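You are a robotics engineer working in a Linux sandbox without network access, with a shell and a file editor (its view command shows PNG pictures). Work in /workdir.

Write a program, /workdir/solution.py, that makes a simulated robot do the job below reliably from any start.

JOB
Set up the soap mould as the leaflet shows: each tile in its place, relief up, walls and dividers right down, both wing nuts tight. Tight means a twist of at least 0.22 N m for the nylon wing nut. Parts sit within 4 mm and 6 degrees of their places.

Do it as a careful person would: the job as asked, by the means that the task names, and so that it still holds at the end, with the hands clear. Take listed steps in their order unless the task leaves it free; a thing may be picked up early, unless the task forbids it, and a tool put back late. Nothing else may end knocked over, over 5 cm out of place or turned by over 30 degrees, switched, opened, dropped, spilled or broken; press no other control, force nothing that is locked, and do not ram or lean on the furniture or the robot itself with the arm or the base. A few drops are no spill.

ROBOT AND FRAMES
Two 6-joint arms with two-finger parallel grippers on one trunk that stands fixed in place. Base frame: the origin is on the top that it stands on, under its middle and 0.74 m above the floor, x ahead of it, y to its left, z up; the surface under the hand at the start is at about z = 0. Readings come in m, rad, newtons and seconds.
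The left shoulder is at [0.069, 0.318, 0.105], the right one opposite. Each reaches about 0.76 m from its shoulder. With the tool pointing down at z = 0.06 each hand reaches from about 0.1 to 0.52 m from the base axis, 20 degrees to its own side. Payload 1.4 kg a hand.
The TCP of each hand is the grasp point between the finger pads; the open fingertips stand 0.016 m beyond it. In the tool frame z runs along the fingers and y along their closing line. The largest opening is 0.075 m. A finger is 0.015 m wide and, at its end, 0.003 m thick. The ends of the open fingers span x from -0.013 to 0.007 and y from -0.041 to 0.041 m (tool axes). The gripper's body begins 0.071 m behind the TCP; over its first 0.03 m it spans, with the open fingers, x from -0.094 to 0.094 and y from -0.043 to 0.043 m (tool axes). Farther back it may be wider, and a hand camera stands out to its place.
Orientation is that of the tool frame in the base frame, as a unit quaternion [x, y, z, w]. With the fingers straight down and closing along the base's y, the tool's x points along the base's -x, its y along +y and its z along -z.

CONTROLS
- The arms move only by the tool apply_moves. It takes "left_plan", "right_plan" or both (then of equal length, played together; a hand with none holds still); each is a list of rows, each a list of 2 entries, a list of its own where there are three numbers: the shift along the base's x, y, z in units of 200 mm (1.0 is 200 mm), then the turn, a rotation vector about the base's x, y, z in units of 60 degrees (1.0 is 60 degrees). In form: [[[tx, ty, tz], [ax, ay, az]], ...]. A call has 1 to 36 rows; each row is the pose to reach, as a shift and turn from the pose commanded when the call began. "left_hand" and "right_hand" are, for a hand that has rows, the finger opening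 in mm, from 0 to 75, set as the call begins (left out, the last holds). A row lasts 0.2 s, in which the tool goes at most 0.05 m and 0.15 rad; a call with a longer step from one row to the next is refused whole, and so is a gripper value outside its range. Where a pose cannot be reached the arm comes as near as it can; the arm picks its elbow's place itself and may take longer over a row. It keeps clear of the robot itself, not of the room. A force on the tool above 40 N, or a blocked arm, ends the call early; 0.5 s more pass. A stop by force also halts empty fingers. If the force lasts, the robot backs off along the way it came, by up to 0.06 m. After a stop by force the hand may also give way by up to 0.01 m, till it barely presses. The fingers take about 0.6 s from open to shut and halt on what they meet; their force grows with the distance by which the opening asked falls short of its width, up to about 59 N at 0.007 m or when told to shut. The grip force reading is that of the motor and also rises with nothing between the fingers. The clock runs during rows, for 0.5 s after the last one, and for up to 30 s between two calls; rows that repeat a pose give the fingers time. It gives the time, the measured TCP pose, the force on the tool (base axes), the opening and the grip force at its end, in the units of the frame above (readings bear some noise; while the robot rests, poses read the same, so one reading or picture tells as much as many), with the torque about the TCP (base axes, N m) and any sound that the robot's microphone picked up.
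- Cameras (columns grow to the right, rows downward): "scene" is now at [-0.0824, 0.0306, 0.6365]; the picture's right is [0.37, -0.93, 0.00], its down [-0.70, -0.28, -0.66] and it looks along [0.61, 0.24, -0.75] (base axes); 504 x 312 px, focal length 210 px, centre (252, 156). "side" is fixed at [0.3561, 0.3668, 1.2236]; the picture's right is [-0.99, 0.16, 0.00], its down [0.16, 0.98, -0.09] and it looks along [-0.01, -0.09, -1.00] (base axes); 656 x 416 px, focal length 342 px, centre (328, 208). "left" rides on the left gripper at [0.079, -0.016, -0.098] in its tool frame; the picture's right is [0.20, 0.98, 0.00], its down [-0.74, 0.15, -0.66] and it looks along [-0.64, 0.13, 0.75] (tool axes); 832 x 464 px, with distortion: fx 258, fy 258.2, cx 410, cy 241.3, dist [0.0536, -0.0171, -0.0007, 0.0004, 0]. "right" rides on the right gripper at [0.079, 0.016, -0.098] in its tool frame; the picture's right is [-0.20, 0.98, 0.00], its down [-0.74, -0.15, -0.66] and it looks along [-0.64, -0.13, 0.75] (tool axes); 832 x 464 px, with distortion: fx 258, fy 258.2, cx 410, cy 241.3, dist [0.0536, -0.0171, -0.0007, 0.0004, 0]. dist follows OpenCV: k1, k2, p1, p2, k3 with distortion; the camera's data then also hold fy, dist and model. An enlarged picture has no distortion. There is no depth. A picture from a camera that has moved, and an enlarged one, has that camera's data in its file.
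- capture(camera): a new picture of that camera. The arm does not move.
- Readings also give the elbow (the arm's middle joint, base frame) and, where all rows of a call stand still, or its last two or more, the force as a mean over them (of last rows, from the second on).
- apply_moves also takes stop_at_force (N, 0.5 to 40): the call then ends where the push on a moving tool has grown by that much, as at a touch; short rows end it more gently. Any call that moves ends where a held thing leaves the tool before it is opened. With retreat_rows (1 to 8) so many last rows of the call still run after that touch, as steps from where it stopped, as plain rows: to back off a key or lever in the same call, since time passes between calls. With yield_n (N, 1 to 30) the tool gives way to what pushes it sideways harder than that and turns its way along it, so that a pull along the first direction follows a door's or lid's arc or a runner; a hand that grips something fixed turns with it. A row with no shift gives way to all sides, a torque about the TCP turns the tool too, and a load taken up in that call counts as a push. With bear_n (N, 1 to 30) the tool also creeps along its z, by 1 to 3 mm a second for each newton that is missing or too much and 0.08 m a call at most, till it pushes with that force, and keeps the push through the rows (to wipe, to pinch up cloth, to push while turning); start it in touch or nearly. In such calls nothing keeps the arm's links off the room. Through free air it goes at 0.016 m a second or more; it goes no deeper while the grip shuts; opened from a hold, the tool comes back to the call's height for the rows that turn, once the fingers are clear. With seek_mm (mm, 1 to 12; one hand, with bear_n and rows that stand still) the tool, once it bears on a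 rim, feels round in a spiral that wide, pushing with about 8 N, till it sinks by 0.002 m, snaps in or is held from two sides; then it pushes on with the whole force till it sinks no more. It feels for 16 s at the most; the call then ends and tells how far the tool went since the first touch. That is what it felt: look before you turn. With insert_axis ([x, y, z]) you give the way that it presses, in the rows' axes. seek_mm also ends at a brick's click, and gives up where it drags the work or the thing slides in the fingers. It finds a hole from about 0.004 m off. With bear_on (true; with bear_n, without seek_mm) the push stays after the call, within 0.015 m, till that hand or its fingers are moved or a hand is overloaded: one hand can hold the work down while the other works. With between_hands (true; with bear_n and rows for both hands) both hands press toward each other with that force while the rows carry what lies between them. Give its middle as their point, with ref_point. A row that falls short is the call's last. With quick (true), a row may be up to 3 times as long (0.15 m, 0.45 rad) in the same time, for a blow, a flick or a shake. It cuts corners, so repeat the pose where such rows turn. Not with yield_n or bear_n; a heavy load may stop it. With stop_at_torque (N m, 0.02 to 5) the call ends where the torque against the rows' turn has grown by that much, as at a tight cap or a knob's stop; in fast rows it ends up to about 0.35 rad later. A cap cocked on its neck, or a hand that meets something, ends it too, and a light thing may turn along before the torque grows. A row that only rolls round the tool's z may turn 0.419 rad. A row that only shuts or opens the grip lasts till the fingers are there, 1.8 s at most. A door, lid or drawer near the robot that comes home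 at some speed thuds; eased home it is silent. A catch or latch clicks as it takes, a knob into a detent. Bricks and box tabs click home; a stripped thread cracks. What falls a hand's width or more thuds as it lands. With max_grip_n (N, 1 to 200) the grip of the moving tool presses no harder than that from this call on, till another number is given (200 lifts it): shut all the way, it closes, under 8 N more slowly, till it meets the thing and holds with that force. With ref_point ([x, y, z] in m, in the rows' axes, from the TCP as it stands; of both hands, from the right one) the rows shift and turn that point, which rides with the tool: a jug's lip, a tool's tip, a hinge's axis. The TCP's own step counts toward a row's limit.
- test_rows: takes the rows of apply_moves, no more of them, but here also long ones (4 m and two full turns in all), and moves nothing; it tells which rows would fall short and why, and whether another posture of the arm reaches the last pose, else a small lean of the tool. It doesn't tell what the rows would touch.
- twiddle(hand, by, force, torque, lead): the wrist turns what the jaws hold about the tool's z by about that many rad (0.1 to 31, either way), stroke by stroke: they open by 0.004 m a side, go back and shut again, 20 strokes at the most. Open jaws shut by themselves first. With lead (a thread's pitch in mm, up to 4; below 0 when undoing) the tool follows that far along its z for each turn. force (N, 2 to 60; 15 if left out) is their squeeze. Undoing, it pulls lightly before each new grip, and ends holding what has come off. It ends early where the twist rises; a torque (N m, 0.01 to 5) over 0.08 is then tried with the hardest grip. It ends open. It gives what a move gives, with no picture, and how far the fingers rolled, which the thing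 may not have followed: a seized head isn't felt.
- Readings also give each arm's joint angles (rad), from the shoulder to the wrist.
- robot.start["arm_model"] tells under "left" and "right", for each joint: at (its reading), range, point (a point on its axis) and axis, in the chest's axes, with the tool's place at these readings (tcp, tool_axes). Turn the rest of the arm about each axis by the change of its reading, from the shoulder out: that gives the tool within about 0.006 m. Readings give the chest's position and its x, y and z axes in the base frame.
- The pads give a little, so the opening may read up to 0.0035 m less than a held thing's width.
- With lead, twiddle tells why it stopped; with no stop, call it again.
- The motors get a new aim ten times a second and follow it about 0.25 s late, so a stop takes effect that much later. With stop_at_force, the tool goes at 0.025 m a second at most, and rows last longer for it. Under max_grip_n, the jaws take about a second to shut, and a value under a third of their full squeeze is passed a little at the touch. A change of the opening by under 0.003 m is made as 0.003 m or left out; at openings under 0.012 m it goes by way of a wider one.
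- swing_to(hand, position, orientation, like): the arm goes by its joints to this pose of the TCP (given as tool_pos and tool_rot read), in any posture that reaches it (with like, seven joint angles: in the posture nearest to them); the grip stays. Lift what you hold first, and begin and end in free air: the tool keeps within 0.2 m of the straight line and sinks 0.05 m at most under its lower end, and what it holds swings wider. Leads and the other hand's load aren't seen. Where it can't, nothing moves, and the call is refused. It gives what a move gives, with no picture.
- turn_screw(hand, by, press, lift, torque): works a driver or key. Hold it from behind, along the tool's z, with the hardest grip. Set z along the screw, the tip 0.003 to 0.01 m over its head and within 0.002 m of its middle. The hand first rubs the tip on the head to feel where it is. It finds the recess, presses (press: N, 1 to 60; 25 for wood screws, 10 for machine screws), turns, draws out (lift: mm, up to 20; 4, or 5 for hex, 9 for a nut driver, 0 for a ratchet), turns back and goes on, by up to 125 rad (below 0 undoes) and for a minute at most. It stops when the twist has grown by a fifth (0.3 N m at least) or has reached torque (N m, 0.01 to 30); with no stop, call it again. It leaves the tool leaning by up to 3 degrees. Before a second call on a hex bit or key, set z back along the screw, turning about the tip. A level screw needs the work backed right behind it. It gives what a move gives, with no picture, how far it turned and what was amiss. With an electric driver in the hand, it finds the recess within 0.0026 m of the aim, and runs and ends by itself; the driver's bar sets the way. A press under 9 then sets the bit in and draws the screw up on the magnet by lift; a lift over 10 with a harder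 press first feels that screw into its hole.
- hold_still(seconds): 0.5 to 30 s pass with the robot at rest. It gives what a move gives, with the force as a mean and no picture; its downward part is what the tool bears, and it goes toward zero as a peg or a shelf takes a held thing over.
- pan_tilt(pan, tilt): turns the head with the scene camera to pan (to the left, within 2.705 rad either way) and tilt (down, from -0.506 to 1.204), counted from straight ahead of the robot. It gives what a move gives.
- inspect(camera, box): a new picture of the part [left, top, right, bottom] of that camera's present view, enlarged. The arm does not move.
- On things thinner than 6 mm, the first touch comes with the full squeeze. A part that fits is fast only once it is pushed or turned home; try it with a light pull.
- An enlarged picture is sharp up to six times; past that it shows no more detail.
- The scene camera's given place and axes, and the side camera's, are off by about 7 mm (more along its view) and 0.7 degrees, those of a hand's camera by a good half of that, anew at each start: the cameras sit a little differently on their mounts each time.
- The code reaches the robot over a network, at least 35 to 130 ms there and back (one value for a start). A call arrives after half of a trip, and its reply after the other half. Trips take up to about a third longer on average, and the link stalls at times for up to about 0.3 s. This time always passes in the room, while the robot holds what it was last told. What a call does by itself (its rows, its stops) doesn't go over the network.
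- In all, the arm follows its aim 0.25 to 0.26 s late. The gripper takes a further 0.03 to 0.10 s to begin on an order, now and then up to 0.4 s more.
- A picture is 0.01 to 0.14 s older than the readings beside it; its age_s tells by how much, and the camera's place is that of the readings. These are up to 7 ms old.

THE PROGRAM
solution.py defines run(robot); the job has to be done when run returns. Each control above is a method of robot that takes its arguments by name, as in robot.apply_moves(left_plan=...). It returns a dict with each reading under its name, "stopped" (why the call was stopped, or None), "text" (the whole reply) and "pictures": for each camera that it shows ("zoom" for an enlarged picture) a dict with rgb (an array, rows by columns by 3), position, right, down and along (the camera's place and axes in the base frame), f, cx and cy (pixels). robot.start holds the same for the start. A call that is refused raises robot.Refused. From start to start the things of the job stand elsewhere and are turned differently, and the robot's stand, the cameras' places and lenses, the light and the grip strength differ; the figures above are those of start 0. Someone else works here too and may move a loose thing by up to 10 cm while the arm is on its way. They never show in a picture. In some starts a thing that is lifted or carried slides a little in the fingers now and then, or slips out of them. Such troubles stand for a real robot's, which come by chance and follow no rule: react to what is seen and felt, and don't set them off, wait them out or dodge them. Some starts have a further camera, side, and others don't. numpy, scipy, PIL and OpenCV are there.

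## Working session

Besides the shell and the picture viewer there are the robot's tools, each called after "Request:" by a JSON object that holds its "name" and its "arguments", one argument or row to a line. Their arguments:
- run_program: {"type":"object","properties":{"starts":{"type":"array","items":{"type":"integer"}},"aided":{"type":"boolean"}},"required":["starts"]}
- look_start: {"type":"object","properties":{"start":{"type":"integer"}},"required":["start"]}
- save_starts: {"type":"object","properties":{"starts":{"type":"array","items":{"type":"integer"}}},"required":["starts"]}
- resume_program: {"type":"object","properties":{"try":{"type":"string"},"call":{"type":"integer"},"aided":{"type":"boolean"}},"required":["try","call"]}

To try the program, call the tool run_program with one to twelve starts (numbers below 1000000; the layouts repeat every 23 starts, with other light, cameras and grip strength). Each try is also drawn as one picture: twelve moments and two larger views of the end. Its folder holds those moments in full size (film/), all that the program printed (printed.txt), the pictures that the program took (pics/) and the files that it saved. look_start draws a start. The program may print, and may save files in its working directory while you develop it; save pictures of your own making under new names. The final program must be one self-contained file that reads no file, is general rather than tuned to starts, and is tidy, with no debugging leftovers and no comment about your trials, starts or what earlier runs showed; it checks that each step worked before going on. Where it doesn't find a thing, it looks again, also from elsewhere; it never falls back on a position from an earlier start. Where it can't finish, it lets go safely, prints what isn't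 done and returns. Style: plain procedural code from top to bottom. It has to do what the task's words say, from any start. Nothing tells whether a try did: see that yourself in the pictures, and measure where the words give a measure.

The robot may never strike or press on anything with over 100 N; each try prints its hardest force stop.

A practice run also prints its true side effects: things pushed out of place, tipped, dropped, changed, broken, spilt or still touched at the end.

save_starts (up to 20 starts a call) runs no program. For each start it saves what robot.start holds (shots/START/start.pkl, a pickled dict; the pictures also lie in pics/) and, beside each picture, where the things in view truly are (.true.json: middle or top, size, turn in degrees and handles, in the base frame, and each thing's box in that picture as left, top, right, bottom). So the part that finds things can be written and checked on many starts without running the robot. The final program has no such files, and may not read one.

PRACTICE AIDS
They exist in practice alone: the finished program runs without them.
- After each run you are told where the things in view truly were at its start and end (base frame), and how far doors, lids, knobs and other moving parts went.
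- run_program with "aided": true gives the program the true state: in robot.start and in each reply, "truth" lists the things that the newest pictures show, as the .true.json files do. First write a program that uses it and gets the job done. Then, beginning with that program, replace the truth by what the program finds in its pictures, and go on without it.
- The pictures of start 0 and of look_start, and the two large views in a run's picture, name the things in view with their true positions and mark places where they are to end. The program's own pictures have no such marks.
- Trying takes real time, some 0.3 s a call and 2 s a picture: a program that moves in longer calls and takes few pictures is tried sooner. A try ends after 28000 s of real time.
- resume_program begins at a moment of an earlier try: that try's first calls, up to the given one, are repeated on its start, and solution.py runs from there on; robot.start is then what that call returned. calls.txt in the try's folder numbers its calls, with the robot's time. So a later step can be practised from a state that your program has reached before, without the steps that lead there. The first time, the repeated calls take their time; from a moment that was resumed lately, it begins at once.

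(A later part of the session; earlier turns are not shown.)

```bash
cd /workdir; cat src/7z_fallen.py; sed -n 1,524p src/4_planning.py
```

```text
# ---------------------------------------------------------------- finding a part that has fallen or been moved

def face_points(kind):
    """Points spread over the faces of a part's bulk, and for each the outward normal times its share of area."""
    low, high = (SHAPES[kind]["boxes"][0] if kind == "cleat"
                 else SHAPES[kind]["box"] * ([0.9, 0.6, 0.9] if kind == "nut" else 1))
    counts = np.clip(np.round((high - low) / np.cbrt(np.prod(high - low)) * 3.5), 1, 16).astype(int)
    points, areas = [], []
    for axis in range(3):
        for sign, side in ((-1, low), (1, high)):
            steps = [side[k:k + 1] if k == axis else low[k] + (np.arange(n) + 0.5) / n * (high - low)[k]
                     for k, n in enumerate(counts)]
            points.append(np.stack(np.meshgrid(*steps), -1).reshape(-1, 3))
            areas += [sign * np.eye(3)[axis] * np.prod(np.delete((high - low) / counts, axis))] * len(points[-1])
    return np.vstack(points), np.array(areas)


def relief_map(job):
    """The height of the known things over the bench, in cells of 2 mm."""
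    placed = [(name, solid, job["poses"][name])
              for name, solid, _ in bench_scene(job) if job["poses"][name][2, 3] < 0.12]
    return np.maximum(from_above(cells(*BENCH, 0.002), placed)[0], 0).astype(np.float32)


def evidence(job, view, kind):
    """For every second pixel: whether it speaks for (1) or against (-1) the part, and the known things' depth."""
    m, camera = SHAPES[kind]["material"][0], camera_of(view)
    poses, own = poses_with(job, [view]), view["material"][::2, ::2] == SHAPES[kind]["material"][0]
    rays = rays_of(view, camera, np.argwhere(np.ones_like(own))[:, ::-1] * 2.0)
    depth, material, _ = cast(camera[:3, 3], rays,
                              [(name, solid, poses[name] @ local) for name, solid, local in bench_scene(job)])
    known = cv2.dilate((material == m).reshape(own.shape).astype(np.uint8), np.ones((3, 3))) > 0
    points = camera[:3, 3] + rays * np.minimum(depth, 2)[:, None] / np.where(material == 0, 1.1, 1)[:, None]
    on_bench = (free_of_clutter(job["clutter"], points[:, :2]) > 0).reshape(own.shape)
    value = np.where(own, 1.0 * (~known & on_bench), -1) * ~silhouettes(job, view, view["only here"])[::2, ::2]
    return np.dstack([cv2.GaussianBlur(value.astype(np.float32), (0, 0), 1),
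                      depth.reshape(own.shape)]).astype(np.float32)


def tumbled(job, views, kind, near=None):
    """Likely poses for a part that may lie anyhow, even on other things, judged by the materials in the views."""
    rng, heights = np.random.default_rng(job["setbacks"]), relief_map(job)
    (points, areas), rim = face_points(kind), SHAPES[kind]["points"]
    points, feet = points - middle(kind), np.vstack([rim[::len(rim) // 150 + 1], points]) - middle(kind)
    maps, radius, seeds = [evidence(job, view, kind) for view in views], norm(feet).max(), []
    for view, values in zip(views, maps):
        camera = camera_of(view)
        rays = rays_of(view, camera, np.argwhere(values[..., 0] > 0.6)[:, ::-1] * 2.0)
        height = rng.uniform(0, 0.07, (len(rays), 1))
        xy = camera[:2, 3] + rays[:, :2] * (height - camera[2, 3]) / np.minimum(rays[:, 2:], -0.01)
        seeds.append(xy if near is None else xy[norm(xy - near[:2]) < radius + 0.06])
    if not sum(len(xy) for xy in seeds):
        return []

    def weigh(R, xy):
        turned_feet = feet @ R.transpose(0, 2, 1)
        gaps = turned_feet[..., 2] - sample(heights, (turned_feet[..., :2] + xy[:, None] - BENCH[0])[..., ::-1] / 0.002)
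        centre = np.c_[xy, -gaps.min(1)]
        ways = rz(np.arange(8) * np.pi / 4)[:, 0]
        tipping = np.max([np.where(turned_feet @ way > -0.003, gaps, 1).min(1) for way in ways], 0) + centre[:, 2]
        world, facing, score = points @ R.transpose(0, 2, 1) + centre[:, None], areas @ R.transpose(0, 2, 1), 0
        for view, values in zip(views, maps):
            camera = camera_of(view)
            rays = world - camera[:3, 3]
            seen = rays @ camera[:3, :3]
            uv = project(view, seen)
            value, depth = np.moveaxis(sample(values, uv / 2), -1, 0)
            shown = ((uv > 0) & (uv < view["size"])).all(2) & (seen[..., 2] < depth + 0.003)
            score += (value * shown * np.maximum(-(facing * rays).sum(2), 0) / norm(rays)).sum(1)
        return score / len(views) / (norm(areas).sum() / 4) - 15 * tipping, centre

    n, faces = 6000, np.array([rx(k * np.pi / 2) for k in range(2)] + [ry(np.pi / 2)])
    R = (rz(rng.uniform(0, 2 * np.pi, n)) @ rx(rng.normal(size=n) * rng.choice([0, 0.15, 0.5], n))
         @ rz(rng.uniform(0, 2 * np.pi, n)))
    R, xy = R @ rng.choice(faces, n), rng.choice(np.vstack(seeds), n) + rng.normal(size=(n, 2)) * 0.15 * radius
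    score, centre = (np.concatenate(column)
                     for column in zip(*[weigh(R[k:k + 1000], xy[k:k + 1000]) for k in range(0, n, 1000)]))
    for count, size in zip((60, 50, 40, 30, 24, 18, 12, 10, 8, 6, 5), np.geomspace(0.012, 0.0012, 11)):
        keep, extent = [], np.abs(R) @ np.ptp(SHAPES[kind]["box"], axis=0)
        for k in np.argsort(-score)[:1500]:
            if len(keep) == count:
                break
            if (norm(centre[keep] - centre[k]) + norm(extent[keep] - extent[k])).min(initial=1) > 0.25 * radius:
                keep.append(k)
        layout = len(keep), 1200 // count, 5
        steps = rng.normal(size=layout) * size * rng.choice([0, 0.5, 1.5], layout)
        steps[:, 0] = 0
        turns = rot((steps[..., 2:] / np.maximum(norm(np.cross(feet[:, None], np.eye(3))).max(0), 0.02)).reshape(-1, 3))
        R, xy = np.repeat(R[keep], 1200 // count, 0) @ turns, (centre[keep, None, :2] + steps[..., :2]).reshape(-1, 2)
        score, centre = weigh(R, xy)
        best = score.reshape(len(keep), -1).argmax(1) + np.arange(len(keep)) * (1200 // count)
        R, score, centre = R[best], score[best], centre[best]
    return [pose(R[k], centre[k] - R[k] @ middle(kind)) for k in np.argsort(-score) if score[k] > 0.5 * score.max()]


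def best_guess(job, views, name, guesses):
    """Fits each guess at a missing part's pose to the views. Gives how well the best one shows, and its pose.

    A part with nothing to lean on most likely lies level."""
    kind, around, tries = job["kind"][name], obstacles(job), [(0, None)]
    scene, poses = bench_scene(job) + [(name, SHAPES[kind], np.eye(4))], poses_with(job, views)
    radii = np.ptp(SHAPES[kind]["box"], axis=0)[[[1, 2], [0, 2], [0, 1]]].max(1) / 2
    degrees = np.degrees(0.003 / np.maximum(radii, 0.02))
    for T in guesses + [T @ flipped(kind) for T in guesses if kind in ("cleat", "nut")]:
        alone = clearance(T[None], part_balls(kind, pose()), around, bench=False)[0] > 0.004
        for level in {False, alone}:
            spread = ((3, 3, 0), (0, 0, degrees.min())) if level else (3, degrees, T @ pose(p=middle(kind)))
            start = search(views, scene, dict(poses, **{name: levelled(kind, T)[0] if level else T}),
                           [name], {name}, *spread)
            start[name] = right_way_round(views, scene, start, name, kind)
            lying = belief(job, name, start) if level else prior(name, None, start[name], 5, 5)
            result = fit(views, scene, start, [lying], {name}, (5, 3, 3), 3.0)
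            likely = 1 - alone * np.clip(40 * levelled(kind, result["poses"][name])[1] - 0.1, 0, 0.3)
            tries.append((likely * shows(job, result, name) * min(result["count"][name] / 60, 1) ** 0.3,
                          result["poses"][name]))
    return best_of(tries)


def close_views(job, centre):
    """Pictures of a place from the nearer hand, taken from two sides and fitted to the known parts."""
    views = []
    for arm in sorted(ARMS, key=lambda arm: norm(centre - arm_foot(arm))):
        for q in [] if views or holds(job, arm) else viewpoints(job, arm, [centre], 3)[1:]:
            travel(job, arm, q, 0.075)
            view = kept(job, look(job, arm, centre + corners_of(np.array([[-0.12, -0.12, 0], [0.12, 0.12, 0.04]]))))
            result = fit([view], bench_scene(job), poses_with(job, [view]),
                         [prior(view["body"], None, view["pose"], 1, 0.2)], landmarks(job), (5, 3))
            views.append(with_materials(job, dict(view, pose=result["poses"][view["body"]])))
    return views


def track_down(job, name, views, guesses):
    """Looks for a part however it lies: first in the head's views, then from close by. Says whether it was found."""
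    kind, last = job["kind"][name], job["last seen"].get(name, job["poses"]["base"])
    job["poses"].pop(name, None)
    merit, T = best_guess(job, views, name,
                          [T for T in guesses + tumbled(job, views, kind) if not ruled_out(job, kind, T)])
    places = [apply(last, middle(kind)), last[:3, 3] + np.random.default_rng(job["setbacks"]).normal(size=3) * 0.1]
    if merit > 0.45:
        guesses, centre = [T] + guesses, apply(T, middle(kind))
        places = [centre] + [place for place in places if norm((place - centre)[:2]) > 0.05]
    for place in places:
        close = close_views(job, place * [1, 1, 0])
        closer, U = best_guess(job, close, name, guesses + tumbled(job, close, kind, place)) if close else (0, None)
        if closer > 0.6 or merit > 0.8:
            job["poses"][name] = U if closer > 0.6 else T
            return True
    if merit > 0.45:
        rule_out(job, kind, T)
    return False

# ---------------------------------------------------------------- keeping clear of things

def grid(xs, ys, zs, radius):
    return np.array([(x, y, z, radius) for x in xs for y in ys for z in zs], float) / 1000


def finger_balls():
    """Balls (x, y, z, radius) that cover a finger; y counts outward from its pad."""
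    balls = []
    for z in (15.5, 13, 10, 7, 4, 1, -2.5, -6, -10):
        back, thickness = -5 - 0.79 * (16 - z), 3.1 + 0.174 * (16 - z)
        balls.append(grid(np.linspace(back + 0.5, 7, int((7 - back) / 5) + 2), (0.8, thickness - 0.5), [z], 0.5))
    for z, back, thickness in ((-16, -30, 9), (-23, -34, 12), (-31, -40, 15),
                               (-39, -48, 19), (-47, -58, 23), (-55, -72, 27)):
        balls.append(grid(np.linspace(back + 3, 5, int((7 - back) / 9) + 2), (3.5, thickness - 3), [z], 4.5))
    return np.vstack(balls)


FINGER_BALLS = finger_balls()
PALM_BALLS = np.vstack([grid(np.linspace(-62, -6, 4), np.linspace(-42, 42, 5), [-80], 17),
                        grid([-86], np.linspace(-42, 42, 5), [-73], 17),
                        grid([-44], [0], (-120, -160, -200, -240), 50), grid((15, 35, 55), (-8, 8), [-122], 16)])
FOREARM_BALLS, WRIST_BALLS = grid([0], [0], (0, 70, 130, 190, 252), 48), grid((-58, -30, 0), [0], [74], 36)


def hand_balls(arm, opening):
    camera = grid([83], [-16 * SIDE[arm]], [-103], 25)
    return np.vstack([(FINGER_BALLS + [0, opening / 2, 0, 0]) * [1, k, 1, 1] for k in (-1, 1)] + [PALM_BALLS, camera])


def part_balls(kind, in_hand):
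    low, high = SHAPES[kind]["box"] * 1000
    balls = grid(*[np.linspace(a, b, int((b - a) / 12) + 2) for a, b in zip(low, high)], 0)
    balls[:, :3] = apply(in_hand, balls[:, :3])
    return balls


def block_at(T, box):
    """An obstacle: the box (low corner, high corner) in the frame T."""
    box = np.asarray(box, float)
    T, half = T @ pose(p=box.mean(0)), (box[1] - box[0]) / 2
    extent = np.abs(T[:3, :3]) @ half
    return T, half, T[:3, 3] - extent, T[:3, 3] + extent


ROBOT_BOXES = ([(pose(ry(-0.31), (-0.006, 0, 0.15)), [[-0.08, -0.035, -0.05], [0, 0.035, 0.55]]),
                (pose(), [[-0.05, -0.04, 0], [0.025, 0.04, 0.115]]),
                (pose(), [[-0.05, -0.055, 0], [0.055, 0.055, 0.04]])]
               + [(pose(p=arm_foot(arm)), box) for arm in ARMS
                  for box in ([[-0.05, -0.05, 0], [0.06, 0.05, 0.15]], [[-0.04, -0.1, 0], [0.04, 0.1, 0.022]])])
FINGER_BOXES = np.array([[(-18, 0, 0), (7.5, 6.2, 16)], [(-30.5, 0, -16), (7.5, 9, 0)],
                         [(-45, 0, -36), (8, 19, -16)], [(-74, 0, -60), (8, 29, -36)]]) / 1000
BODY_BOXES = np.array([[(-102, -60, -97), (11, 60, -57)], [(-94, -50, -290), (6, 50, -97)],
                       [(0, -41, -140), (108, 41, -78)]]) / 1000
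BENCH, CELL = np.array([[0.03, -0.72], [0.78, 0.92]]), 0.004
UNSEEN = block_at(pose(), [[0.12, -1, 0], [1, 1, 0.085]])


def hand_blocks(T, opening):
    fingers = [np.sort((box + [0, opening / 2, 0]) * [1, k, 1], 0) for box in FINGER_BOXES for k in (-1, 1)]
    return [block_at(T, box) for box in fingers + list(BODY_BOXES)]


def link_blocks(job, arm, q):
    frames = job["stand"][arm] @ links(arm, q + job["joint_error"][arm])
    return [block_at(T, mask["box"]) for T, mask in zip(frames, (LINK_MASK, LINK_MASK, WRIST_MASK))]


def free_of_clutter(clutter, xy):
    """How far each point lies from the bench's edges and from the things on it that are not part of the job."""
    return sample(clutter, (xy - BENCH[0])[..., ::-1] / CELL)


def obstacles(job, without=()):
    blocks = [block_at(job["stand"]["head"] @ T, box) for T, box in ROBOT_BOXES]
    blocks += job["walls"] + job["low things"] + [UNSEEN] * (not job["calibrated"])
    for name, T in job["poses"].items():
        if name not in without:
            solid = SHAPES[job["kind"][name]]
            boxes = solid["boxes"] if name in ("base", "rack") else [solid["box"]]
            blocks = blocks + [block_at(T, box) for box in boxes]
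    return {"blocks": blocks, "clutter": job["clutter"]}


def clearance(poses, balls, around, most=0.04, bench=True):
    """For each pose, the least gap between the balls that it carries and the bench or the obstacles."""
    points = balls[:, :3] @ poses[:, :3, :3].transpose(0, 2, 1) + poses[:, None, :3, 3]
    radius, height = np.broadcast_to(balls[:, 3], points.shape[:2]), points[..., 2]
    gap = np.minimum((height - radius).min(1), most) if bench else np.full(len(poses), most)
    if "clutter" in around:
        beside = free_of_clutter(around["clutter"], points[..., :2]) + 0.3 * np.maximum(height - 0.08, 0)
        gap = np.minimum(gap, (np.maximum(beside, height - 0.32) - radius).min(1))
    low, high = (points - radius[..., None]).min(1) - most, (points + radius[..., None]).max(1) + most
    for T, half, block_low, block_high in around.get("blocks", []):
        near = np.nonzero((low < block_high).all(1) & (high > block_low).all(1))[0]
        if len(near):
            out = np.abs((points[near] - T[:3, 3]) @ T[:3, :3]) - half
            distance = norm(np.maximum(out, 0)) + np.minimum(out.max(2), 0)
            gap[near] = np.minimum(gap[near], (distance - radius[near]).min(1))
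    return gap


def room_for_arm(job, arm, q, around):
    _, fore, wrist = (job["stand"][arm] @ T for T in links(arm, q + job["joint_error"][arm]))
    return np.minimum(clearance(fore, FOREARM_BALLS, around), clearance(wrist, WRIST_BALLS, around))


def rise(job, arm, q, height):
    """Joint angles that take the tool from q straight up to a height.
< truncated lines 262-429 >
...0.006)
            cramped = ((1 if seat else 3) * (1 - room / 0.012) ** 2
                       + 2 * np.maximum(1 - room / 0.0015, 0) + 0.4 * (1 - over_bench / 0.004) ** 2)
            row[k] += np.where(np.minimum(room, over_bench) > 0.0002, cramped, np.inf)
    return costs


def spots_for(kind, rests, around):
    """Free places on the bench for a part: its poses when let go, its poses at rest, and how cramped each place is.

    rests holds pairs of turns, as let go and as at rest."""
    places = [(x, y) for x in np.arange(0.14, 0.53, 0.035) for y in np.arange(-0.48, 0.6, 0.04)]
    shifts, spots = pose(p=np.c_[places, np.zeros(len(places))]), []
    balls = part_balls(kind, pose())
    for yaw in np.arange(12) * np.pi / 6:
        for held, rest in rests:
            held, rest = (shifts @ resting(kind, rz(yaw) @ R) for R in (held, rest))
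            room = clearance(rest, balls, around, bench=False)
            spots += [(held[k], rest[k], 2 * (1 - room[k] / 0.04) ** 2) for k in np.nonzero(room > 0.014)[0]]
    spots = [spots[k] for k in np.random.default_rng(0).permutation(len(spots))[:900]]
    return [np.array(column) for column in zip(*spots)]


def seat_costs(job, name, seat, around):
    """The poses in which a part fits a seat, and for each the costs of leaving it there."""
    kind = job["kind"][name]
    turns = [pose(rz(a)) for a in np.arange(12) * np.pi / 6] if kind == "nut" else alike(kind)
    goals = [job["poses"]["base"] @ seat @ turn for turn in turns]
    return goals, np.array([grasp_costs(job, name, goal, around, seat=True) for goal in goals])


def shunned(job, kind, tools):
    """An extra cost for each grasp (arms by tool poses on the part) that is much like one which has failed."""
    costs = np.zeros((len(ARMS), len(tools)))
    for failed in job["failed"].get(kind, []):
        change = tools - np.array([turn @ failed["tool"] for turn in alike(kind)])[:, None]
        gap = (norm(change[..., :3, 3]) / 0.03 + norm(norm(change[..., :3, :3]))).min(0)
        costs[ARMS.index(failed["arm"])] += 2 * np.maximum(1 - gap, 0)
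    return costs


# ---------------------------------------------------------------- planning a move
# A plan names a part, a grasp and a goal. There the part goes into a seat, to the other hand or onto the bench.

def plan_by_way_of_bench(job, name, taking, leaving, around):
    """The first of several moves that bring a part to its seat with new grips in between, or None."""
    kind = job["kind"][name]
    table, rests = GRASPS[kind], [(np.eye(3), np.eye(3))]
    if kind == "nut":
        rests = [(rx(a), np.eye(3)) for a in np.radians([-15, 0, 15])] + [(rx(np.pi / 2),) * 2]
    spots = spots_for(kind, [[R @ turn[:3, :3] for R in pair] for pair in rests for turn in alike(kind)], around)
    if not spots or kind in DIVIDERS:
        return None
    held, rest, cramped = spots
    useful = [np.argsort(row)[:min(np.isfinite(row).sum(), 25)] for row in np.vstack([taking, leaving])]
    common = np.argsort(table["cost"] + 9 * ~table["upright"] * (kind != "nut")
                        + np.random.default_rng(0).random(len(table["cost"])))
    for more, most_moves in ((0, 2), (200, 4)):
        k = np.unique(np.concatenate(useful + [common[:more]]))
        put, take = (np.vstack([bench_costs(job, kind, poses[n:n + 100], k) for n in range(0, len(poses), 100)])
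                     for poses in (held, rest))
        to_go = leaving[:, k]
        for _ in range(1, most_moves):
            onward = take + to_go
            total = (taking[:, k] + put).min((1, 2)) + onward.min((1, 2)) + cramped
            best = {"cost": np.inf}
            for n in np.argsort(total)[:40]:
                if best["cost"] <= total[n] + 1.0:
                    break
                only = np.zeros(taking.shape, bool)
                only[:, k] = np.isfinite(onward[n])
                after = (grasp_costs(job, name, rest[n], around, only=only)[:, k] + to_go).min()
                first = taking + grasp_costs(job, name, held[n], around, only=np.isfinite(taking))
                if first.min() + after + cramped[n] < best["cost"]:
                    grasp = grasp_at(kind, *np.unravel_index(first.argmin(), first.shape))
                    best = {"name": name, "grasp": grasp, "goal": held[n], "cost": first.min() + after + cramped[n]}
            if "name" in best:
                return best
            to_go = (put + (onward.min((1, 2)) + cramped)[:, None, None]).min(0)
    return None


def bench_costs(job, kind, poses, k):
    """The costs (poses by arms by grasps) of the grasps k for a part on the bench, as if nothing stood near it."""
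    tools, over_bench = np.array([as_gripped(kind, T) for T in poses])[:, None] @ GRASPS[kind]["tool"][k], {}
    tilts = [tuple(np.round(T[2], 4)) for T in poses]
    for tilt, row in zip(tilts, tools):
        if tilt not in over_bench:
            over_bench[tilt] = np.where(clearance(row, hand_balls("left", 0.05), {}) > 0.0002,
                                        GRASPS[kind]["cost"][k] / 2, np.inf)
    return np.stack([reach_cost(job, arm, tools, 0.025) + [over_bench[tilt] for tilt in tilts] for arm in ARMS], 1)


HAND_OVER_GAP, HAND_OVER_BACK = 0.02, 0.07


def room_between_hands(kind, given, k):
    """How near two hands come when one, with each of the grasps k, takes a part from the other's grasp."""
    tools, widths, room = GRASPS[kind]["tool"][k], GRASPS[kind]["width"][k], np.full(len(k), 0.03)
    for width in np.unique(widths):
        n = widths == width
        for back in shift(0, 0, 0), shift(0, 0, -HAND_OVER_BACK / 2), shift(0, 0, -HAND_OVER_BACK):
            coming = clearance(tools[n] @ back, hand_balls(other_arm(given["arm"]), min(width + HAND_OVER_GAP, 0.075)),
                               {"blocks": hand_blocks(given["tool"], given["width"])}, 0.03, False)
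            going = clearance(inv(tools[n]) @ given["tool"] @ back,
                              hand_balls(given["arm"], min(given["width"] + HAND_OVER_GAP, 0.075)),
                              {"blocks": hand_blocks(pose(), width)}, 0.03, False)
            room[n] = np.min([room[n], coming, going], 0)
    return room


def margin_to_meet(job, arm, tools):
    return np.minimum(joints_for(job, arm, tools)[1], joints_for(job, arm, tools @ shift(0, 0, -HAND_OVER_BACK))[1])


def room_to_meet(job, tools, around):
    """The least gap that both arms keep from each other's links and all else, at these tool poses or drawn back."""
    room = []
    for arm in ARMS:
        other, poses = other_arm(arm), np.array([tools[arm], tools[arm] @ shift(0, 0, -HAND_OVER_BACK)])
        near = dict(around, blocks=around["blocks"] + link_blocks(job, other, joints_for(job, other, tools[other])[0]))
        room += [clearance(poses, hand_balls(arm, 0.06), near),
                 room_for_arm(job, arm, joints_for(job, arm, poses)[0], near)]
    return np.min(room)


def plan_by_way_of_other_hand(job, name, taking, leaving, around):
    """A move that passes a part from hand to hand in the air, so that it can be turned any way; or None."""
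    kind, rng = job["kind"][name], np.random.default_rng(job["setbacks"])
    table, options = GRASPS[kind], []
    onward = np.minimum(leaving, np.where(table["upright"], 12 + table["cost"], np.inf))
    airborne = pose(Rotation.random(12000, rng).as_matrix(),
                    rng.uniform((0.18, -0.25, 0.08), (0.46, 0.3, 0.26), (12000, 3)))
    reached = [airborne[margin_to_meet(job, arm, airborne) > 0.12] for arm in ARMS]
    for flat in np.argsort((taking + 2.5 * rng.random(taking.shape)).ravel())[:min(np.isfinite(taking).sum(), 20)]:
        a, g = np.unravel_index(flat, taking.shape)
        given = grasp_at(kind, a, g)
        k = np.argsort(onward[1 - a] + rng.random(len(onward[0])))[:min(np.isfinite(onward[1 - a]).sum(), 160)]
        room = room_between_hands(kind, given, k)
        k, room = k[room > 0.007][:40], room[room > 0.007][:40]
        goals = reached[a] @ inv(given["tool"])
        margin = np.minimum(margin_to_meet(job, ARMS[1 - a], goals[:, None] @ table["tool"][k]),
                            margin_to_meet(job, ARMS[a], reached[a])[:, None])
        centre = goals[:, :3, :3] @ middle(kind) + goals[:, :3, 3]
        over_mould = np.clip(1.6 - norm(apply(inv(job["poses"]["base"]), centre)[:, :2] / [0.2, 0.12]), 0, 1)
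        cost = (np.where(margin > 0.08, 0.3 / np.clip(margin, 0.01, 0.4), np.inf)
                + (12 * centre[:, 2] + 2 * over_mould)[:, None])
        cost += taking[a, g] + onward[1 - a, k] + 3 * (1 - room / 0.03) ** 2
        best = np.unravel_index(np.argsort(cost.ravel())[:min(np.isfinite(cost).sum(), 60)], cost.shape)
        for n, m in zip(*best):
            taken = grasp_at(kind, 1 - a, k[m])
            options.append({"name": name, "grasp": given, "goal": goals[n], "next grasp": taken, "cost": cost[n, m]})
    for plan in sorted(options, key=lambda plan: plan["cost"]):
        tools = {grasp["arm"]: plan["goal"] @ grasp["tool"] for grasp in (plan["grasp"], plan["next grasp"])}
        room_for_part = clearance(plan["goal"][None], part_balls(kind, pose()), around)[0]
        if room_for_part > 0.025 and room_to_meet(job, tools, around) > 0.022:
            return plan
    return None


def rough_grasp(job, name):
    """Any grip, askew if need be, on a part that lies too far off or too awkwardly for a proper one; or None."""
    kind, T, rng, n = job["kind"][name], job["poses"][name], np.random.default_rng(job["setbacks"]), 30000
    half = np.ptp(SHAPES[kind]["box"], axis=0) / 2
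    narrow = T[:3, :3].T[half < 0.035]
    closing = np.vstack([rng.choice(np.vstack([narrow, -narrow]), n // 3),
                         rz(rng.uniform(0, 2 * np.pi, n - n // 3))[:, 1]])
    down = closing * closing[:, 2:] - [0, 0, 1] + 1e-9
    along = np.einsum("nij,nj->ni", rot(closing * rng.uniform(-1.1, 1.1, (n, 1))), down / norm(down)[:, None])
    tips, across = rng.uniform(-1, 1, (n, 3)) * np.maximum(0.8 * half, half - 0.006), closing @ T[:3, :3] + 1e-9
    ends = np.sort([(-half - tips) / across, (half - tips) / across], 0)
    tips = apply(T, middle(kind) + tips + across * (ends[0].max(1) + ends[1].min(1))[:, None] / 2)
    R = np.stack([np.cross(closing, along), closing, along], -1)
    tools = pose(R, tips - R @ [0.001, 0, 0.016])
    skew = np.arccos(np.minimum(np.abs(closing @ narrow.T).max(1), 1))
    off_centre = norm(tips - 0.008 * along - apply(T, middle(kind)))
    fitness = (skew / 0.4) ** 2 + (off_centre / (0.005 + 0.25 * half.max())) ** 2
    fitness[tips[:, 2] < 0.0015 + 0.0063 * np.abs(R[:, 2, 0])] = np.inf
    around, on_part, best = obstacles(job), inv(as_gripped(kind, T)) @ tools, {"cost": np.inf}
    for arm, extra in zip(ARMS, shunned(job, kind, on_part)):
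        costs = fitness + extra + reach_cost(job, arm, tools, 0.025)
        k = np.argsort(costs)[:min(np.isfinite(costs).sum(), 500)]
        for width in (0.025, 0.045, 0.06, 0.075) if len(k) else ():
            room = np.minimum(room_for_hand(arm, tools[k], width, around),
                              room_for_arm(job, arm, joints_for(job, arm, tools[k])[0], around))
            clear = (room > 0.001) & (clearance(tools[k], hand_balls(arm, width), {}) > 0.0003)
            cost = np.where(clear, costs[k] + 5 * (1 - np.minimum(room / 0.006, 1)) ** 2, np.inf)
            if cost.min() < best["cost"]:
                tool = on_part[k[cost.argmin()]]
                best = {"arm": arm, "index": None, "tool": tool, "width": width - 0.003, "cost": cost.min()}
    return best if "arm" in best else None


def plan_aside(job, name, grasp):
    """A move that lays a part at a free place within easy reach, if possible much as it is turned now; or None."""
    kind, T, arm, around = job["kind"][name], job["poses"][name], grasp["arm"], obstacles(job, [name])
    level = levelled(kind, T)[0][:3, :3]
    choices = [[(level, level), (T[:3, :3], level)]]
    choices += [[(R @ turn[:3, :3],) * 2 for turn in alike(kind)] for R in rest_turns(kind)]
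    for held, rest, cramped in filter(None, (spots_for(kind, rests, around) for rests in choices)):
        tools = np.array([as_gripped(kind, goal) for goal in held]) @ grasp["tool"]
        centre, let_go_at = (poses[:, :3, :3] @ middle(kind) + poses[:, :3, 3] for poses in (rest, held))
        cost = reach_cost(job, arm, tools, 0.025) + 2 * cramped + 20 * (let_go_at - centre)[:, 2]
        cost += 4 * norm(centre - T[:3, 3]) + 40 * np.maximum(np.abs(norm(centre - arm_foot(arm)) - 0.3) - 0.06, 0)
        cost[clearance(tools, hand_balls(arm, grasp["width"]), {}) < -0.003] = np.inf
        for k in np.argsort(cost)[:np.isfinite(cost).sum()]:
            q = joints_for(job, arm, tools[k:k + 1])[0]
            if min(room_for_hand(arm, tools[k:k + 1], 0.075, around)[0], room_for_arm(job, arm, q, around)[0]) > 0.008:
                return {"name": name, "grasp": grasp, "goal": held[k], "cost": cost[k], "rough": True}
    return None


def plan_move(job, names, seats):
    """The best next move for one of the named parts toward one of the seats (kind, pose on the base), or None."""
    options, known, held = [], {}, job["held"]
    for name in names:
        kind, around = job["kind"][name], obstacles(job, [name])
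        extra = shunned(job, kind, GRASPS[kind]["tool"])
        taking = extra + (np.inf if held else grasp_costs(job, name, job["poses"][name], around))
        if held and held["index"] is not None and held["setbacks"] < 2:
            taking[ARMS.index(held["arm"]), held["index"]] = 0
        for n in [n for n, (other, _) in enumerate(seats) if other == kind]:
            known[n] = known.get(n) or seat_costs(job, name, seats[n][1], around)
            goals, leaving = known[n]
            total = taking + leaving
            k, a, g = np.unravel_index(total.argmin(), total.shape)
            plan = {"name": name, "grasp": grasp_at(kind, a, g),
                    "goal": goals[k], "seat": seats[n][1], "cost": total.min()}
            options.append((plan, taking, leaving.min(0) + extra, around))
    options = [option for option in options if np.isfinite(option[1].min() + option[2].min())]
    options.sort(key=lambda option: (option[0]["cost"], option[1].min() + option[2].min()))
    for plan, taking, leaving, around in options:
        detour = plan["cost"] > 9 and plan_by_way_of_bench(job, plan["name"], taking, leaving, around)
        if detour and detour["cost"] / 2 + 2 < plan["cost"]:
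            return detour
        if np.isfinite(plan["cost"]):
            return plan
    for plan, taking, leaving, around in options:
        plan = plan_by_way_of_other_hand(job, plan["name"], taking, leaving, around)
        if plan:
            return plan
    for name in names:
        grasp = held or rough_grasp(job, name) or rough_grasp({**job, "low things": []}, name)
        plan = grasp and plan_aside(job, name, grasp)
        if plan:
            return plan
    return None
```

```bash
cd /workdir; R=runs/065_start160; python3 dev/m.py 3 1 $R/fit_0707_sight.jpg $R/fit_0738_guess_left.jpg $R/fit_0740_sight.jpg $R/fit_0734_guess_head.jpg $R/fit_0759_sight.jpg $R/fit_0757_guess_left.jpg; python3 -c "
from PIL import Image; print(Image.open('dev/a.png').size)"; sed -n 108,280p src/4_planning.py
```

```text
(6048, 1248)

def rise(job, arm, q, height):
    """Joint angles that take the tool from q straight up to a height.

    It leans where the wrist would bend to its limit or the elbow would come nearly straight."""
    T = tool_for(job, arm, q)
    lifts = np.arange(0, max(height - T[2, 3], 0.001), 0.01)
    tools = pose(p=np.outer(lifts, [0, 0, 1])) @ T
    for _ in range(12):
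        higher = read_and_true_joints(job, arm, tools)[0]
        strain = np.array([higher[..., 3] - Q_HIGH[3] + 0.03, 0.6 * (0.65 - higher[..., 2])]).max(1)
        excess = np.maximum(strain - np.maximum(strain[:, :1] - 3 * lifts, 0), 0).max(0)
        tools[:, :3, :3] = rot(-0.3 * excess[:, None] * rz(-SIDE[arm] * higher[0, :, 0])[:, :, 1]) @ tools[:, :3, :3]
    return np.vstack([q, np.clip(higher[0, 1:], Q_LOW + 0.02, Q_HIGH - 0.02)])


def route(job, arm, start, end, balls, around):
    """A list of joint angles from start to end that goes up, across and down again, and the room along it.

    Each way has a height, how far the arm draws in, and how much of their turn the joints have made at two corners."""
    rng, best = np.random.default_rng(0), None
    ways = [(height, 0, (0, 1)) for height in (0, 0.07, 0.11, 0.15, 0.19, 0.24, 0.3)]
    ways += [(0.19, 0.5, (0, 1)), (0.3, 0.9, (0, 1))]
    ways += [(rng.uniform(0.1, 0.28), rng.uniform(0, 0.6), np.sort(rng.random((2, 6)), 0)) for _ in range(40)]
    for n, (height, drawn_in, shares) in enumerate(ways):
        up, down = rise(job, arm, start, height), rise(job, arm, end, height)[::-1]
        corners = np.array([up[-1] + share * (down[0] - up[-1]) for share in (0, *shares, 1)])
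        corners[1:3, 1:3] += drawn_in * ([-0.5, 1.9] - corners[1:3, 1:3])
        across = [np.linspace(a, b, int(np.abs(b - a).max() / 0.035) + 2) for a, b in zip(corners, corners[1:])]
        path = np.vstack([up, *across, down])
        tools = tool_for(job, arm, path)
        room = np.minimum(clearance(tools, balls, around), room_for_arm(job, arm, path, around))
        gone = np.r_[0, np.cumsum(norm(np.diff(tools[:, :3, 3], axis=0)) + 0.1 * norm(np.diff(path[:, 3:], axis=0)))]
        wanted = np.minimum(0.02, np.minimum(room[0] - 0.002 + 0.2 * gone, room[-1] - 0.002 + 0.2 * (gone[-1] - gone)))
        lack = (wanted - room).max()
        if best is None or lack < best[2] - 0.001:
            best = path, room, lack
        if best[2] <= (0.001 if n < 8 else 0.005):
            break
    return best[:2]


# ---------------------------------------------------------------- grasps

def grasps_across(kind, axis, box, anchors, angles, least_area):
    """Tool poses in a part's frame that close along axis on the box (mm), the fingertips at the anchors."""
    box, found = np.array(box, float).reshape(3, 2).T / 1000, []
    pad = np.array([(x, 0, z) for z in np.arange(15, -20, -2.0)
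                    for x in np.arange(6.5, -5 - 0.79 * (16 - z), -2.0)]) / 1000
    closing, first = np.eye(3)[axis], np.eye(3)[2 if axis < 2 else 0]
    for sign in (-1, 1):
        for angle in angles:
            along = rot(closing * angle) @ -first
            R = np.c_[np.cross(sign * closing, along), sign * closing, along]
            for anchor in anchors(along):
                T = pose(R, np.array(anchor) / 1000 - R @ [0.001, 0, 0.016])
                touch = apply(T, pad)
                touch = touch[((touch >= box[0]) & (touch <= box[1])).all(1)]
                if len(touch) * 4 >= least_area:
                    off_centre = (touch.mean(0) - middle(kind)) * [1, 1, 0.3]
                    span = max(SHAPES[kind]["box"][1] - SHAPES[kind]["box"][0])
                    cost = 100 / min(len(touch) * 4, 330) + (norm(off_centre) / (0.012 + 0.12 * span)) ** 2
                    found.append((T, box[1, axis] - box[0, axis], cost + 1.5 * (box[1, axis] - box[0, axis] > 0.06)))
    return found


def grasp_table(kind):
    def at(xs, ys, zs):
        return lambda along: [(x, y, z) for x in xs for y in ys for z in zs]

    def on_wings(along):
        (y, z), (way_y, way_z) = np.abs(along[1:]), np.sign(along[1:])
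        if z > 0.88:
            return [[0, 0, 15.5] + 7.5 * along]
        return [(0, way_y * (6.3 - 6.2 * z), 15.5 + way_z * 6.2 * y * min(1, 2 * z))]

    def on_edges(xs, reach):
        return lambda along: [(x, np.sign(along[1]) * (reach - 6.3 * abs(along[0])), 25) for x in xs]

    angles = np.radians(np.arange(0, 360, 7.5 if kind == "nut" else 10))
    if kind in TILES:
        box = (-33.5, 33.5, -23.5, 23.5, 0, 13)
        ways = [(1, box, at((-18, 0, 18), [0], (3.8, 6.5, 9.2)), 70),
                (0, box, at([0], (-10, 0, 10), (3.8, 6.5, 9.2)), 70)]
    elif kind == "wall":
        box = (-140, 140, -7, 7, 0, 50)
        ways = [(1, box, at((-85, -60, -18, 0, 18, 60, 85), [0], [25]), 150),
                (2, box, on_edges((-128, -100, -70, -35, 0, 35, 70, 100, 128), 4.5), 90)]
    elif kind == "block":
        box = (-15, 15, -51, 51, 0, 50)
        ways = [(0, box, at([0], (-30, -15, 0, 15, 30), (18, 25, 32)), 150),
                (2, box, at((-3, 3), (-36, -20, 20, 36), [25]), 150)]
    elif kind == "long divider":
        box = (-111.5, 111.5, -2, 2, 0, 50)
        ways = [(1, box, at((-70, -12, 0, 12, 70), [0], (18, 25, 32)), 150),
                (2, box, on_edges((-100, -80, -58, -12, 12, 58, 80, 100), 1.2), 20)]
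    elif kind == "short divider":
        box = (-55.5, 55.5, -2, 2, 0, 50)
        ways = [(1, box, at((-36, -28, -20, -12, 12, 20, 28, 36), [0], (18, 27, 34)), 150),
                (2, box, on_edges((-46, -32, -18, 18, 32, 46), 1.2), 20)]
    elif kind == "cleat":
        box = (-15, 15, -78, 78, 10, 24)
        ways = [(0, box, at([0], (-60, -40, -20, 0, 20, 40, 60), (13, 16, 19)), 90),
                (2, box, at((-5, 5), (-45, -20, 20, 45), [17]), 120)]
    else:
        ways = [(0, (-19, 19, -7, 7, 10, 21), on_wings, 20)]
    found = [g for axis, box, anchors, area in ways for g in grasps_across(kind, axis, box, anchors, angles, area)]
    tools, widths, costs = (np.array(column) for column in zip(*found))
    body = np.vstack([PALM_BALLS] + [hand_balls(arm, 0)[-1:] for arm in ARMS])
    free = clearance(tools, body, {"blocks": [block_at(pose(), SHAPES[kind]["box"])]}, bench=False) > 0.001
    upright = np.max([-(turn @ tools)[:, 2, 2] for turn in alike(kind)], 0) > 0.75
    return {"tool": tools[free], "width": widths[free], "cost": costs[free], "upright": upright[free]}


GRASPS = {kind: grasp_table(kind) for kind in ENTRY}
BACK_OFF = shift(0, 0, -0.045)


def grasp_at(kind, a, index):
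    return {"arm": ARMS[a], "index": index, "tool": GRASPS[kind]["tool"][index], "width": GRASPS[kind]["width"][index]}


def room_for_hand(arm, tools, width, around):
    """The least gap that the hand, open by width, keeps on its way in to each tool pose."""
    return np.min([clearance(tools @ shift(0, 0, -back), hand_balls(arm, width), around, 0.012, False)
                   for back in (0, 0.02, 0.045)], 0)


def jaws_for(arm, T, width, around):
    """How wide to open around a part: about halfway to its neighbours."""
    extras = np.linspace(0.003, 0.018, 11)
    room = np.array([room_for_hand(arm, T[None], width + extra, around)[0] for extra in extras])
    fitting = np.cumprod(room >= np.minimum(room[0] - 0.0003, extras / 6)).sum()
    return min(width + extras[fitting - 1], 0.075)


def reach_cost(job, arm, tools, lift):
    """What it costs an arm to work at these tool poses and above them; infinite where it cannot."""
    margin = np.min([joints_for(job, arm, T)[1]
                     for T in (tools, shift(0, 0, lift) @ tools, tools @ shift(0, 0, -0.025))], 0)
    lean = np.arccos(np.clip(-tools[..., 2, 2], -1, 1))
    return np.where((margin > 0.025) & (lean < 1.1),
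                    0.1 / np.clip(margin + 0.02, 0.01, 0.3) + (lean / 0.6) ** 2, np.inf)


def roll_of(T):
    return np.arctan(T[2, 0] / T[2, 1])


def as_gripped(kind, T):
    """The pose that a part's grasps go by. The hand follows only part of a lying nut's roll onto one wing."""
    if not lies_flat(kind, T):
        return T
    return pose(T[:3, :3] @ rz(-0.7 * roll_of(T)), np.r_[T[:2, 3], 0.0075 + 0.007 * abs(roll_of(T))])


def grasp_costs(job, name, T, around, seat=False, only=None):
    """The cost of each grasp (arms by grasps) for taking or leaving a part at the pose T."""
    kind = job["kind"][name]
    table = GRASPS[kind]
    tools = as_gripped(kind, T) @ table["tool"]
    costs = (np.array([reach_cost(job, arm, tools, ENTRY[kind] + 0.008 if seat else 0.025) for arm in ARMS])
             + table["cost"] / 2)
    if only is not None:
        costs[~only] = np.inf
    for row, arm in zip(costs, ARMS):
        for width in np.unique(table["width"][np.isfinite(row)]):
            k = np.nonzero(np.isfinite(row) & (table["width"] == width))[0]
            over_bench = clearance(tools[k], hand_balls(arm, width), {}, 0.004)
            room = room_for_hand(arm, tools[k], width, around)
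            room = np.minimum(room, room_for_arm(job, arm, joints_for(job, arm, tools[k])[0], around) - 0.006)
            cramped = ((1 if seat else 3) * (1 - room / 0.012) ** 2
                       + 2 * np.maximum(1 - room / 0.0015, 0) + 0.4 * (1 - over_bench / 0.004) ** 2)
```

```bash
cd /workdir; R=runs/065_start160; python3 dev/m.py 2 0.45 $R/fit_0707_sight.jpg $R/fit_0738_guess_left.jpg $R/fit_0740_sight.jpg $R/fit_0734_guess_head.jpg $R/fit_0759_sight.jpg $R/fit_0797_sight.jpg; python3 -c "
from PIL import Image; print(Image.open('dev/a.png').size)"; cat src/2_shapes.py | sed -n 1,187p
```

```text
(1814, 842)

# ---------------------------------------------------------------- shapes, made of convex solids

COLOURS = {"table": (150, 126, 95), "red": (150, 86, 66), "pine": (200, 163, 106), "white": (225, 228, 228),
           "pink": (228, 125, 175), "yellow": (235, 188, 45), "green": (62, 155, 80), "steel": (165, 168, 172),
           "hole": (42, 30, 22), "black": (68, 67, 69), "room": (150, 150, 150), "unknown": (128, 128, 128)}
MATERIALS = list(COLOURS)
ALBEDO = np.array(list(COLOURS.values()), float)


def cuboid(x0, x1, y0, y1, z0, z1):
    return [(x, y, z) for x in (x0, x1) for y in (y0, y1) for z in (z0, z1)]


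def bevelled(x0, x1, y0, y1, z0, z1):
    (x0, x1), (y0, y1) = sorted((x0, x1)), sorted((y0, y1))
    return cuboid(x0, x1, y0, y1, z0, z1 - 3) + cuboid(x0 + 1.5, x1 - 1.5, y0 + 1.5, y1 - 1.5, z1, z1)[::2]


def ring(x, z, radius, n=12):
    return [(x + radius * np.cos(a), radius * np.sin(a), z) for a in np.arange(n) * 2 * np.pi / n]


def bore(top, radius):
    return "hole", ring(0, top - 1, radius) + ring(0, top + 0.05, radius)


def shape(solids):
    """Packs (material, corners in mm) pairs into planes for ray casting, boxes and points along the edges."""
    planes, points, tangents = [], [], []
    for _, corners in solids:
        corners = np.array(corners, float) / 1000
        faces = ConvexHull(corners).equations
        faces = faces[np.unique(np.round(faces, 5) + 0.0, axis=0, return_index=True)[1]]
        on = (np.abs(corners @ faces[:, :3].T + faces[:, 3]) < 2e-6).astype(int)
        for i, j in zip(*np.nonzero(np.triu(on @ on.T >= 2, 1))):
            n = max(int(norm(corners[j] - corners[i]) / 0.001), 1)
            points.append(corners[i] + (np.arange(n)[:, None] + 0.5) / n * (corners[j] - corners[i]))
            tangents.append(np.tile((corners[j] - corners[i]) / n, (n, 1)))
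        planes.append(faces)
    boxes = np.array([[np.min(corners, 0), np.max(corners, 0)] for _, corners in solids]) / 1000
    return {"planes": planes, "material": [MATERIALS.index(m) for m, _ in solids], "points": np.vstack(points),
            "tangents": np.vstack(tangents), "boxes": boxes, "box": np.array([boxes[:, 0].min(0), boxes[:, 1].max(0)])}


FLOOR, CLEAT_TOP, STUD_TOP, STUD_X, GROOVE_X = 18, 82, 94, 122.8, 36.5


def base_solids():
    solids = [("red", cuboid(-152, 152, -78, 78, 6, FLOOR)), ("unknown", cuboid(-152, 152, -78, 78, 0, 6))]
    for k in (-1, 1):
        x = k * STUD_X
        solids += [("red", bevelled(-152, 152, k * 78, k * 66.3, FLOOR, FLOOR + 9)),
                   ("red", bevelled(k * 152, k * 140.6, -66.3, 66.3, FLOOR, FLOOR + 9)),
                   ("steel", ring(x, 79, 3) + ring(x, STUD_TOP - 1, 3) + ring(x, STUD_TOP, 2)),
                   ("unknown", ring(x, FLOOR, 3, 6) + ring(x, 79, 3, 6))]
        solids += [("pine", bevelled(x - 22, x + 22, k * 16.5, k * 36.5, FLOOR, FLOOR + 6)) for x in (-73, 0, 73)]
    return solids


def between_grooves(half_length, half_groove):
    a, b = GROOVE_X - half_groove, GROOVE_X + half_groove
    return [(-half_length, -b), (-a, a), (b, half_length)]


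def finger_solids(k):
    def section(z, back, thickness):
        return [(x, k * y, z) for x in (back, 7.5) for y in (0.3, thickness + 0.3)]
    return [section(16, -5, 2.8) + section(-12.7, -27.6, 7.8), section(-12.7, -27.6, 7.8) + section(-60, -48, 27.6)]


def padded(corners, k):
    return [(x + np.sign(x) * 1.2, y + k * (1 if abs(y) > 1 else -1), z + 1.2) for x, y, z in corners]


WING = [(6.5, 1.6), (13.2, 4.2), (19, 12.2), (19, 19.2), (14.3, 21), (6, 11.1)]
SHAPES = {
    "base": shape(base_solids()),
    "rack": shape([("pine", cuboid(x - 8, x + 8, a, b, 0, top)) for x in (-105, -35, 35, 105)
                   for a, b, top in ((-36, -26.6, 20.5), (-21.4, 21.4, 20.5), (26.6, 36, 20.5), (-36, 36, 5))]
                  + [("pine", cuboid(-105, 105, -10, 10, 0, 5))]),
    "leaf": shape([("green", cuboid(-33.5, 33.5, -23.5, 23.5, 0, 12.3))]),
    "sun": shape([("yellow", cuboid(-33.5, 33.5, -23.5, 23.5, 0, 12.3))]),
    "flower": shape([("pink", cuboid(-33.5, 33.5, -23.5, 23.5, 0, 12.3))]),
    "wall": shape([("pine", cuboid(-140, 140, -2, 7, 0, 50))]
                  + [("pine", cuboid(a, b, -7, -2, 0, 50)) for a, b in between_grooves(140, 2.9)]
                  + [("hole", cuboid(x - 2.9, x + 2.9, -6.7, -2, 0.5, 49.5)) for x in (-GROOVE_X, GROOVE_X)]),
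    "block": shape([("pine", cuboid(-10, 15, -51, 51, 0, 50)), bore(50, 3.75)]
                   + [("hole", cuboid(-14.7, -10, -2.9, 2.9, 0.5, 49.5))]
                   + [("pine", cuboid(-15, -10, k * 2.9, k * 51, 0, 50)) for k in (-1, 1)]),
    "long divider": shape([("white", cuboid(-111.5, 111.5, -2, 2, 0, 25))]
                          + [("white", cuboid(a, b, -2, 2, 25, 50)) for a, b in between_grooves(111.5, 2.7)]),
    "short divider": shape([("white", cuboid(-55.5, 55.5, -2, 2, 25, 50))]
                           + [("white", cuboid(k * 2.7, k * 55.5, -2, 2, 0, 25)) for k in (-1, 1)]),
    "cleat": shape([("red", cuboid(-15, 15, -78, 78, 10, 24)), bore(24, 3.85)]
                   + [("red", cuboid(-15, 15, k * 68, k * 78, 0, 10)) for k in (-1, 1)]),
    "nut": shape([("black", ring(0, 0, 7.5, 16) + ring(0, 10.8, 7.5, 16)), bore(10.8, 3.5)]
                 + [("black", [(k * x, y, z) for x, z in WING for y in (-1.8, 1.8)]) for k in (-1, 1)]),
}
TILES, DIVIDERS = ("leaf", "sun", "flower"), ("long divider", "short divider")
FINGERS = {k: shape(list(zip(("black", "unknown"), finger_solids(k)))) for k in (-1, 1)}
FINGER_MASKS = {k: shape([("unknown", padded(corners, k)) for corners in finger_solids(k)]) for k in (-1, 1)}
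HAND_MASK = shape([("unknown", cuboid(-82, 12, -68, 68, -110, -56)), ("unknown", cuboid(-88, 0, -45, 45, -270, -110)),
                   ("unknown", cuboid(60, 105, -38, 38, -125, -78)), ("unknown", cuboid(0, 65, -22, 22, -150, -105))])
LINK_MASK = shape([("unknown", cuboid(-58, 58, -48, 48, -45, 300))])
FOOT_MASK = shape([("unknown", cuboid(-58, 58, -48, 48, 0, 150)), ("unknown", cuboid(-48, 48, -112, 112, 0, 6))])
WRIST_MASK = shape([("unknown", cuboid(-92, 35, -36, 36, 35, 108))])


def place_on_base(x, y, z, yaw):
    return pose(rz(yaw), np.array([x, y, z]) / 1000)


# The leaflet's steps. Each lists (kind, pose on the base); the tile pattern looks the same from either long side.
# A nut is listed where it rests on its stud before the thread takes.
STEPS = [
    [(kind, place_on_base(k * x, k * 26.5, FLOOR, 0)) for k in (-1, 1) for x, kind in zip((-73, 0, 73), TILES)],
    [("wall", place_on_base(0, 59, FLOOR, 0)), ("wall", place_on_base(0, -59, FLOOR, np.pi))],
    [("block", place_on_base(STUD_X, 0, FLOOR, 0)), ("block", place_on_base(-STUD_X, 0, FLOOR, np.pi))],
    [("long divider", place_on_base(0, 0, FLOOR, 0))],
    [("short divider", place_on_base(k * GROOVE_X, 0, FLOOR, np.pi / 2)) for k in (-1, 1)],
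    [("cleat", place_on_base(k * STUD_X, 0, CLEAT_TOP - 24, 0)) for k in (-1, 1)],
    [("nut", place_on_base(k * STUD_X, 0, CLEAT_TOP + 6, 0)) for k in (-1, 1)],
]

# The heights over its seat at which a part meets an edge of the mould and may catch.
CATCHES = {**dict.fromkeys(TILES, (0.006,)), "wall": (0.013, 0.008), "block": (0.076, 0.05, 0.013),
           "long divider": (0.05, 0.013), "short divider": (0.05, 0.025, 0.013),
           "cleat": (0.026, 0.01), "nut": (0.006,)}
ENTRY = {kind: heights[0] for kind, heights in CATCHES.items()}


def middle(kind):
    return SHAPES[kind]["box"].mean(0)


def alike(kind):
    """The turns that leave a part looking the same."""
    half_turn = ry(np.pi) if kind == "wall" else rx(np.pi) if kind == "block" else rz(np.pi)
    return [np.eye(4), turned(np.eye(4), half_turn, middle(kind))]


def flipped(kind):
    """The half turn that leaves a part's outline as it is but brings its grooves, slots or relief to the other side."""
    return turned(np.eye(4), rz(np.pi) if kind in ("wall", "block") else rx(np.pi), middle(kind))


def resting(kind, R, x=0.0, y=0.0):
    """The pose of a part that is turned by R and lies on the bench with its middle over x, y."""
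    centre = R @ middle(kind)
    return pose(R, [x - centre[0], y - centre[1], -(SHAPES[kind]["points"] @ R[2]).min()])


def rest_turns(kind):
    """The ways in which a part can lie on the bench, the usual one first."""
    if kind == "nut":
        return [rx(np.pi / 2) @ rz(roll) for roll in (0.26, -0.26, 0)] + [np.eye(3)]
    over = {"wall": [rx(np.pi / 2), rx(-np.pi / 2)], "block": [ry(np.pi / 2), ry(-np.pi / 2)],
            "cleat": [ry(np.pi / 2), ry(np.pi)], **dict.fromkeys(DIVIDERS, [rx(np.pi / 2)]), "base": [], "rack": []}
    return [np.eye(3)] + over.get(kind, [rx(np.pi)])


def levelled(kind, T):
    """The nearest pose in which the part rests on the bench, and how far (m, at its ends) T is from that."""
    ups = np.array([(R @ turn[:3, :3])[2] for R in rest_turns(kind) for turn in alike(kind)])
    up = T[:3, :3] @ ups[np.argmax(ups @ T[2, :3])]
    righting = rot(np.cross(up, [0, 0, 1]) / np.sinc(np.arccos(min(up[2], 1)) / np.pi))
    flat = resting(kind, righting @ T[:3, :3], *apply(T, middle(kind))[:2])
    return flat, apart(kind, T, flat)


def lies_flat(kind, T):
    return kind == "nut" and abs(T[2, 2]) < 0.5 and T[2, 3] < 0.0125


def corners_of(box):
    return np.array(cuboid(*box.T.ravel()))


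def apart(kind, A, B):
    """The farthest that a corner of a part lies from where it would be in another pose."""
    corners = corners_of(SHAPES[kind]["box"])
    return norm(apply(A, corners) - apply(B, corners)).max()


def nearest_alike(kind, goal, T):
    return min((goal @ turn for turn in alike(kind)), key=lambda A: apart(kind, A, T))
```

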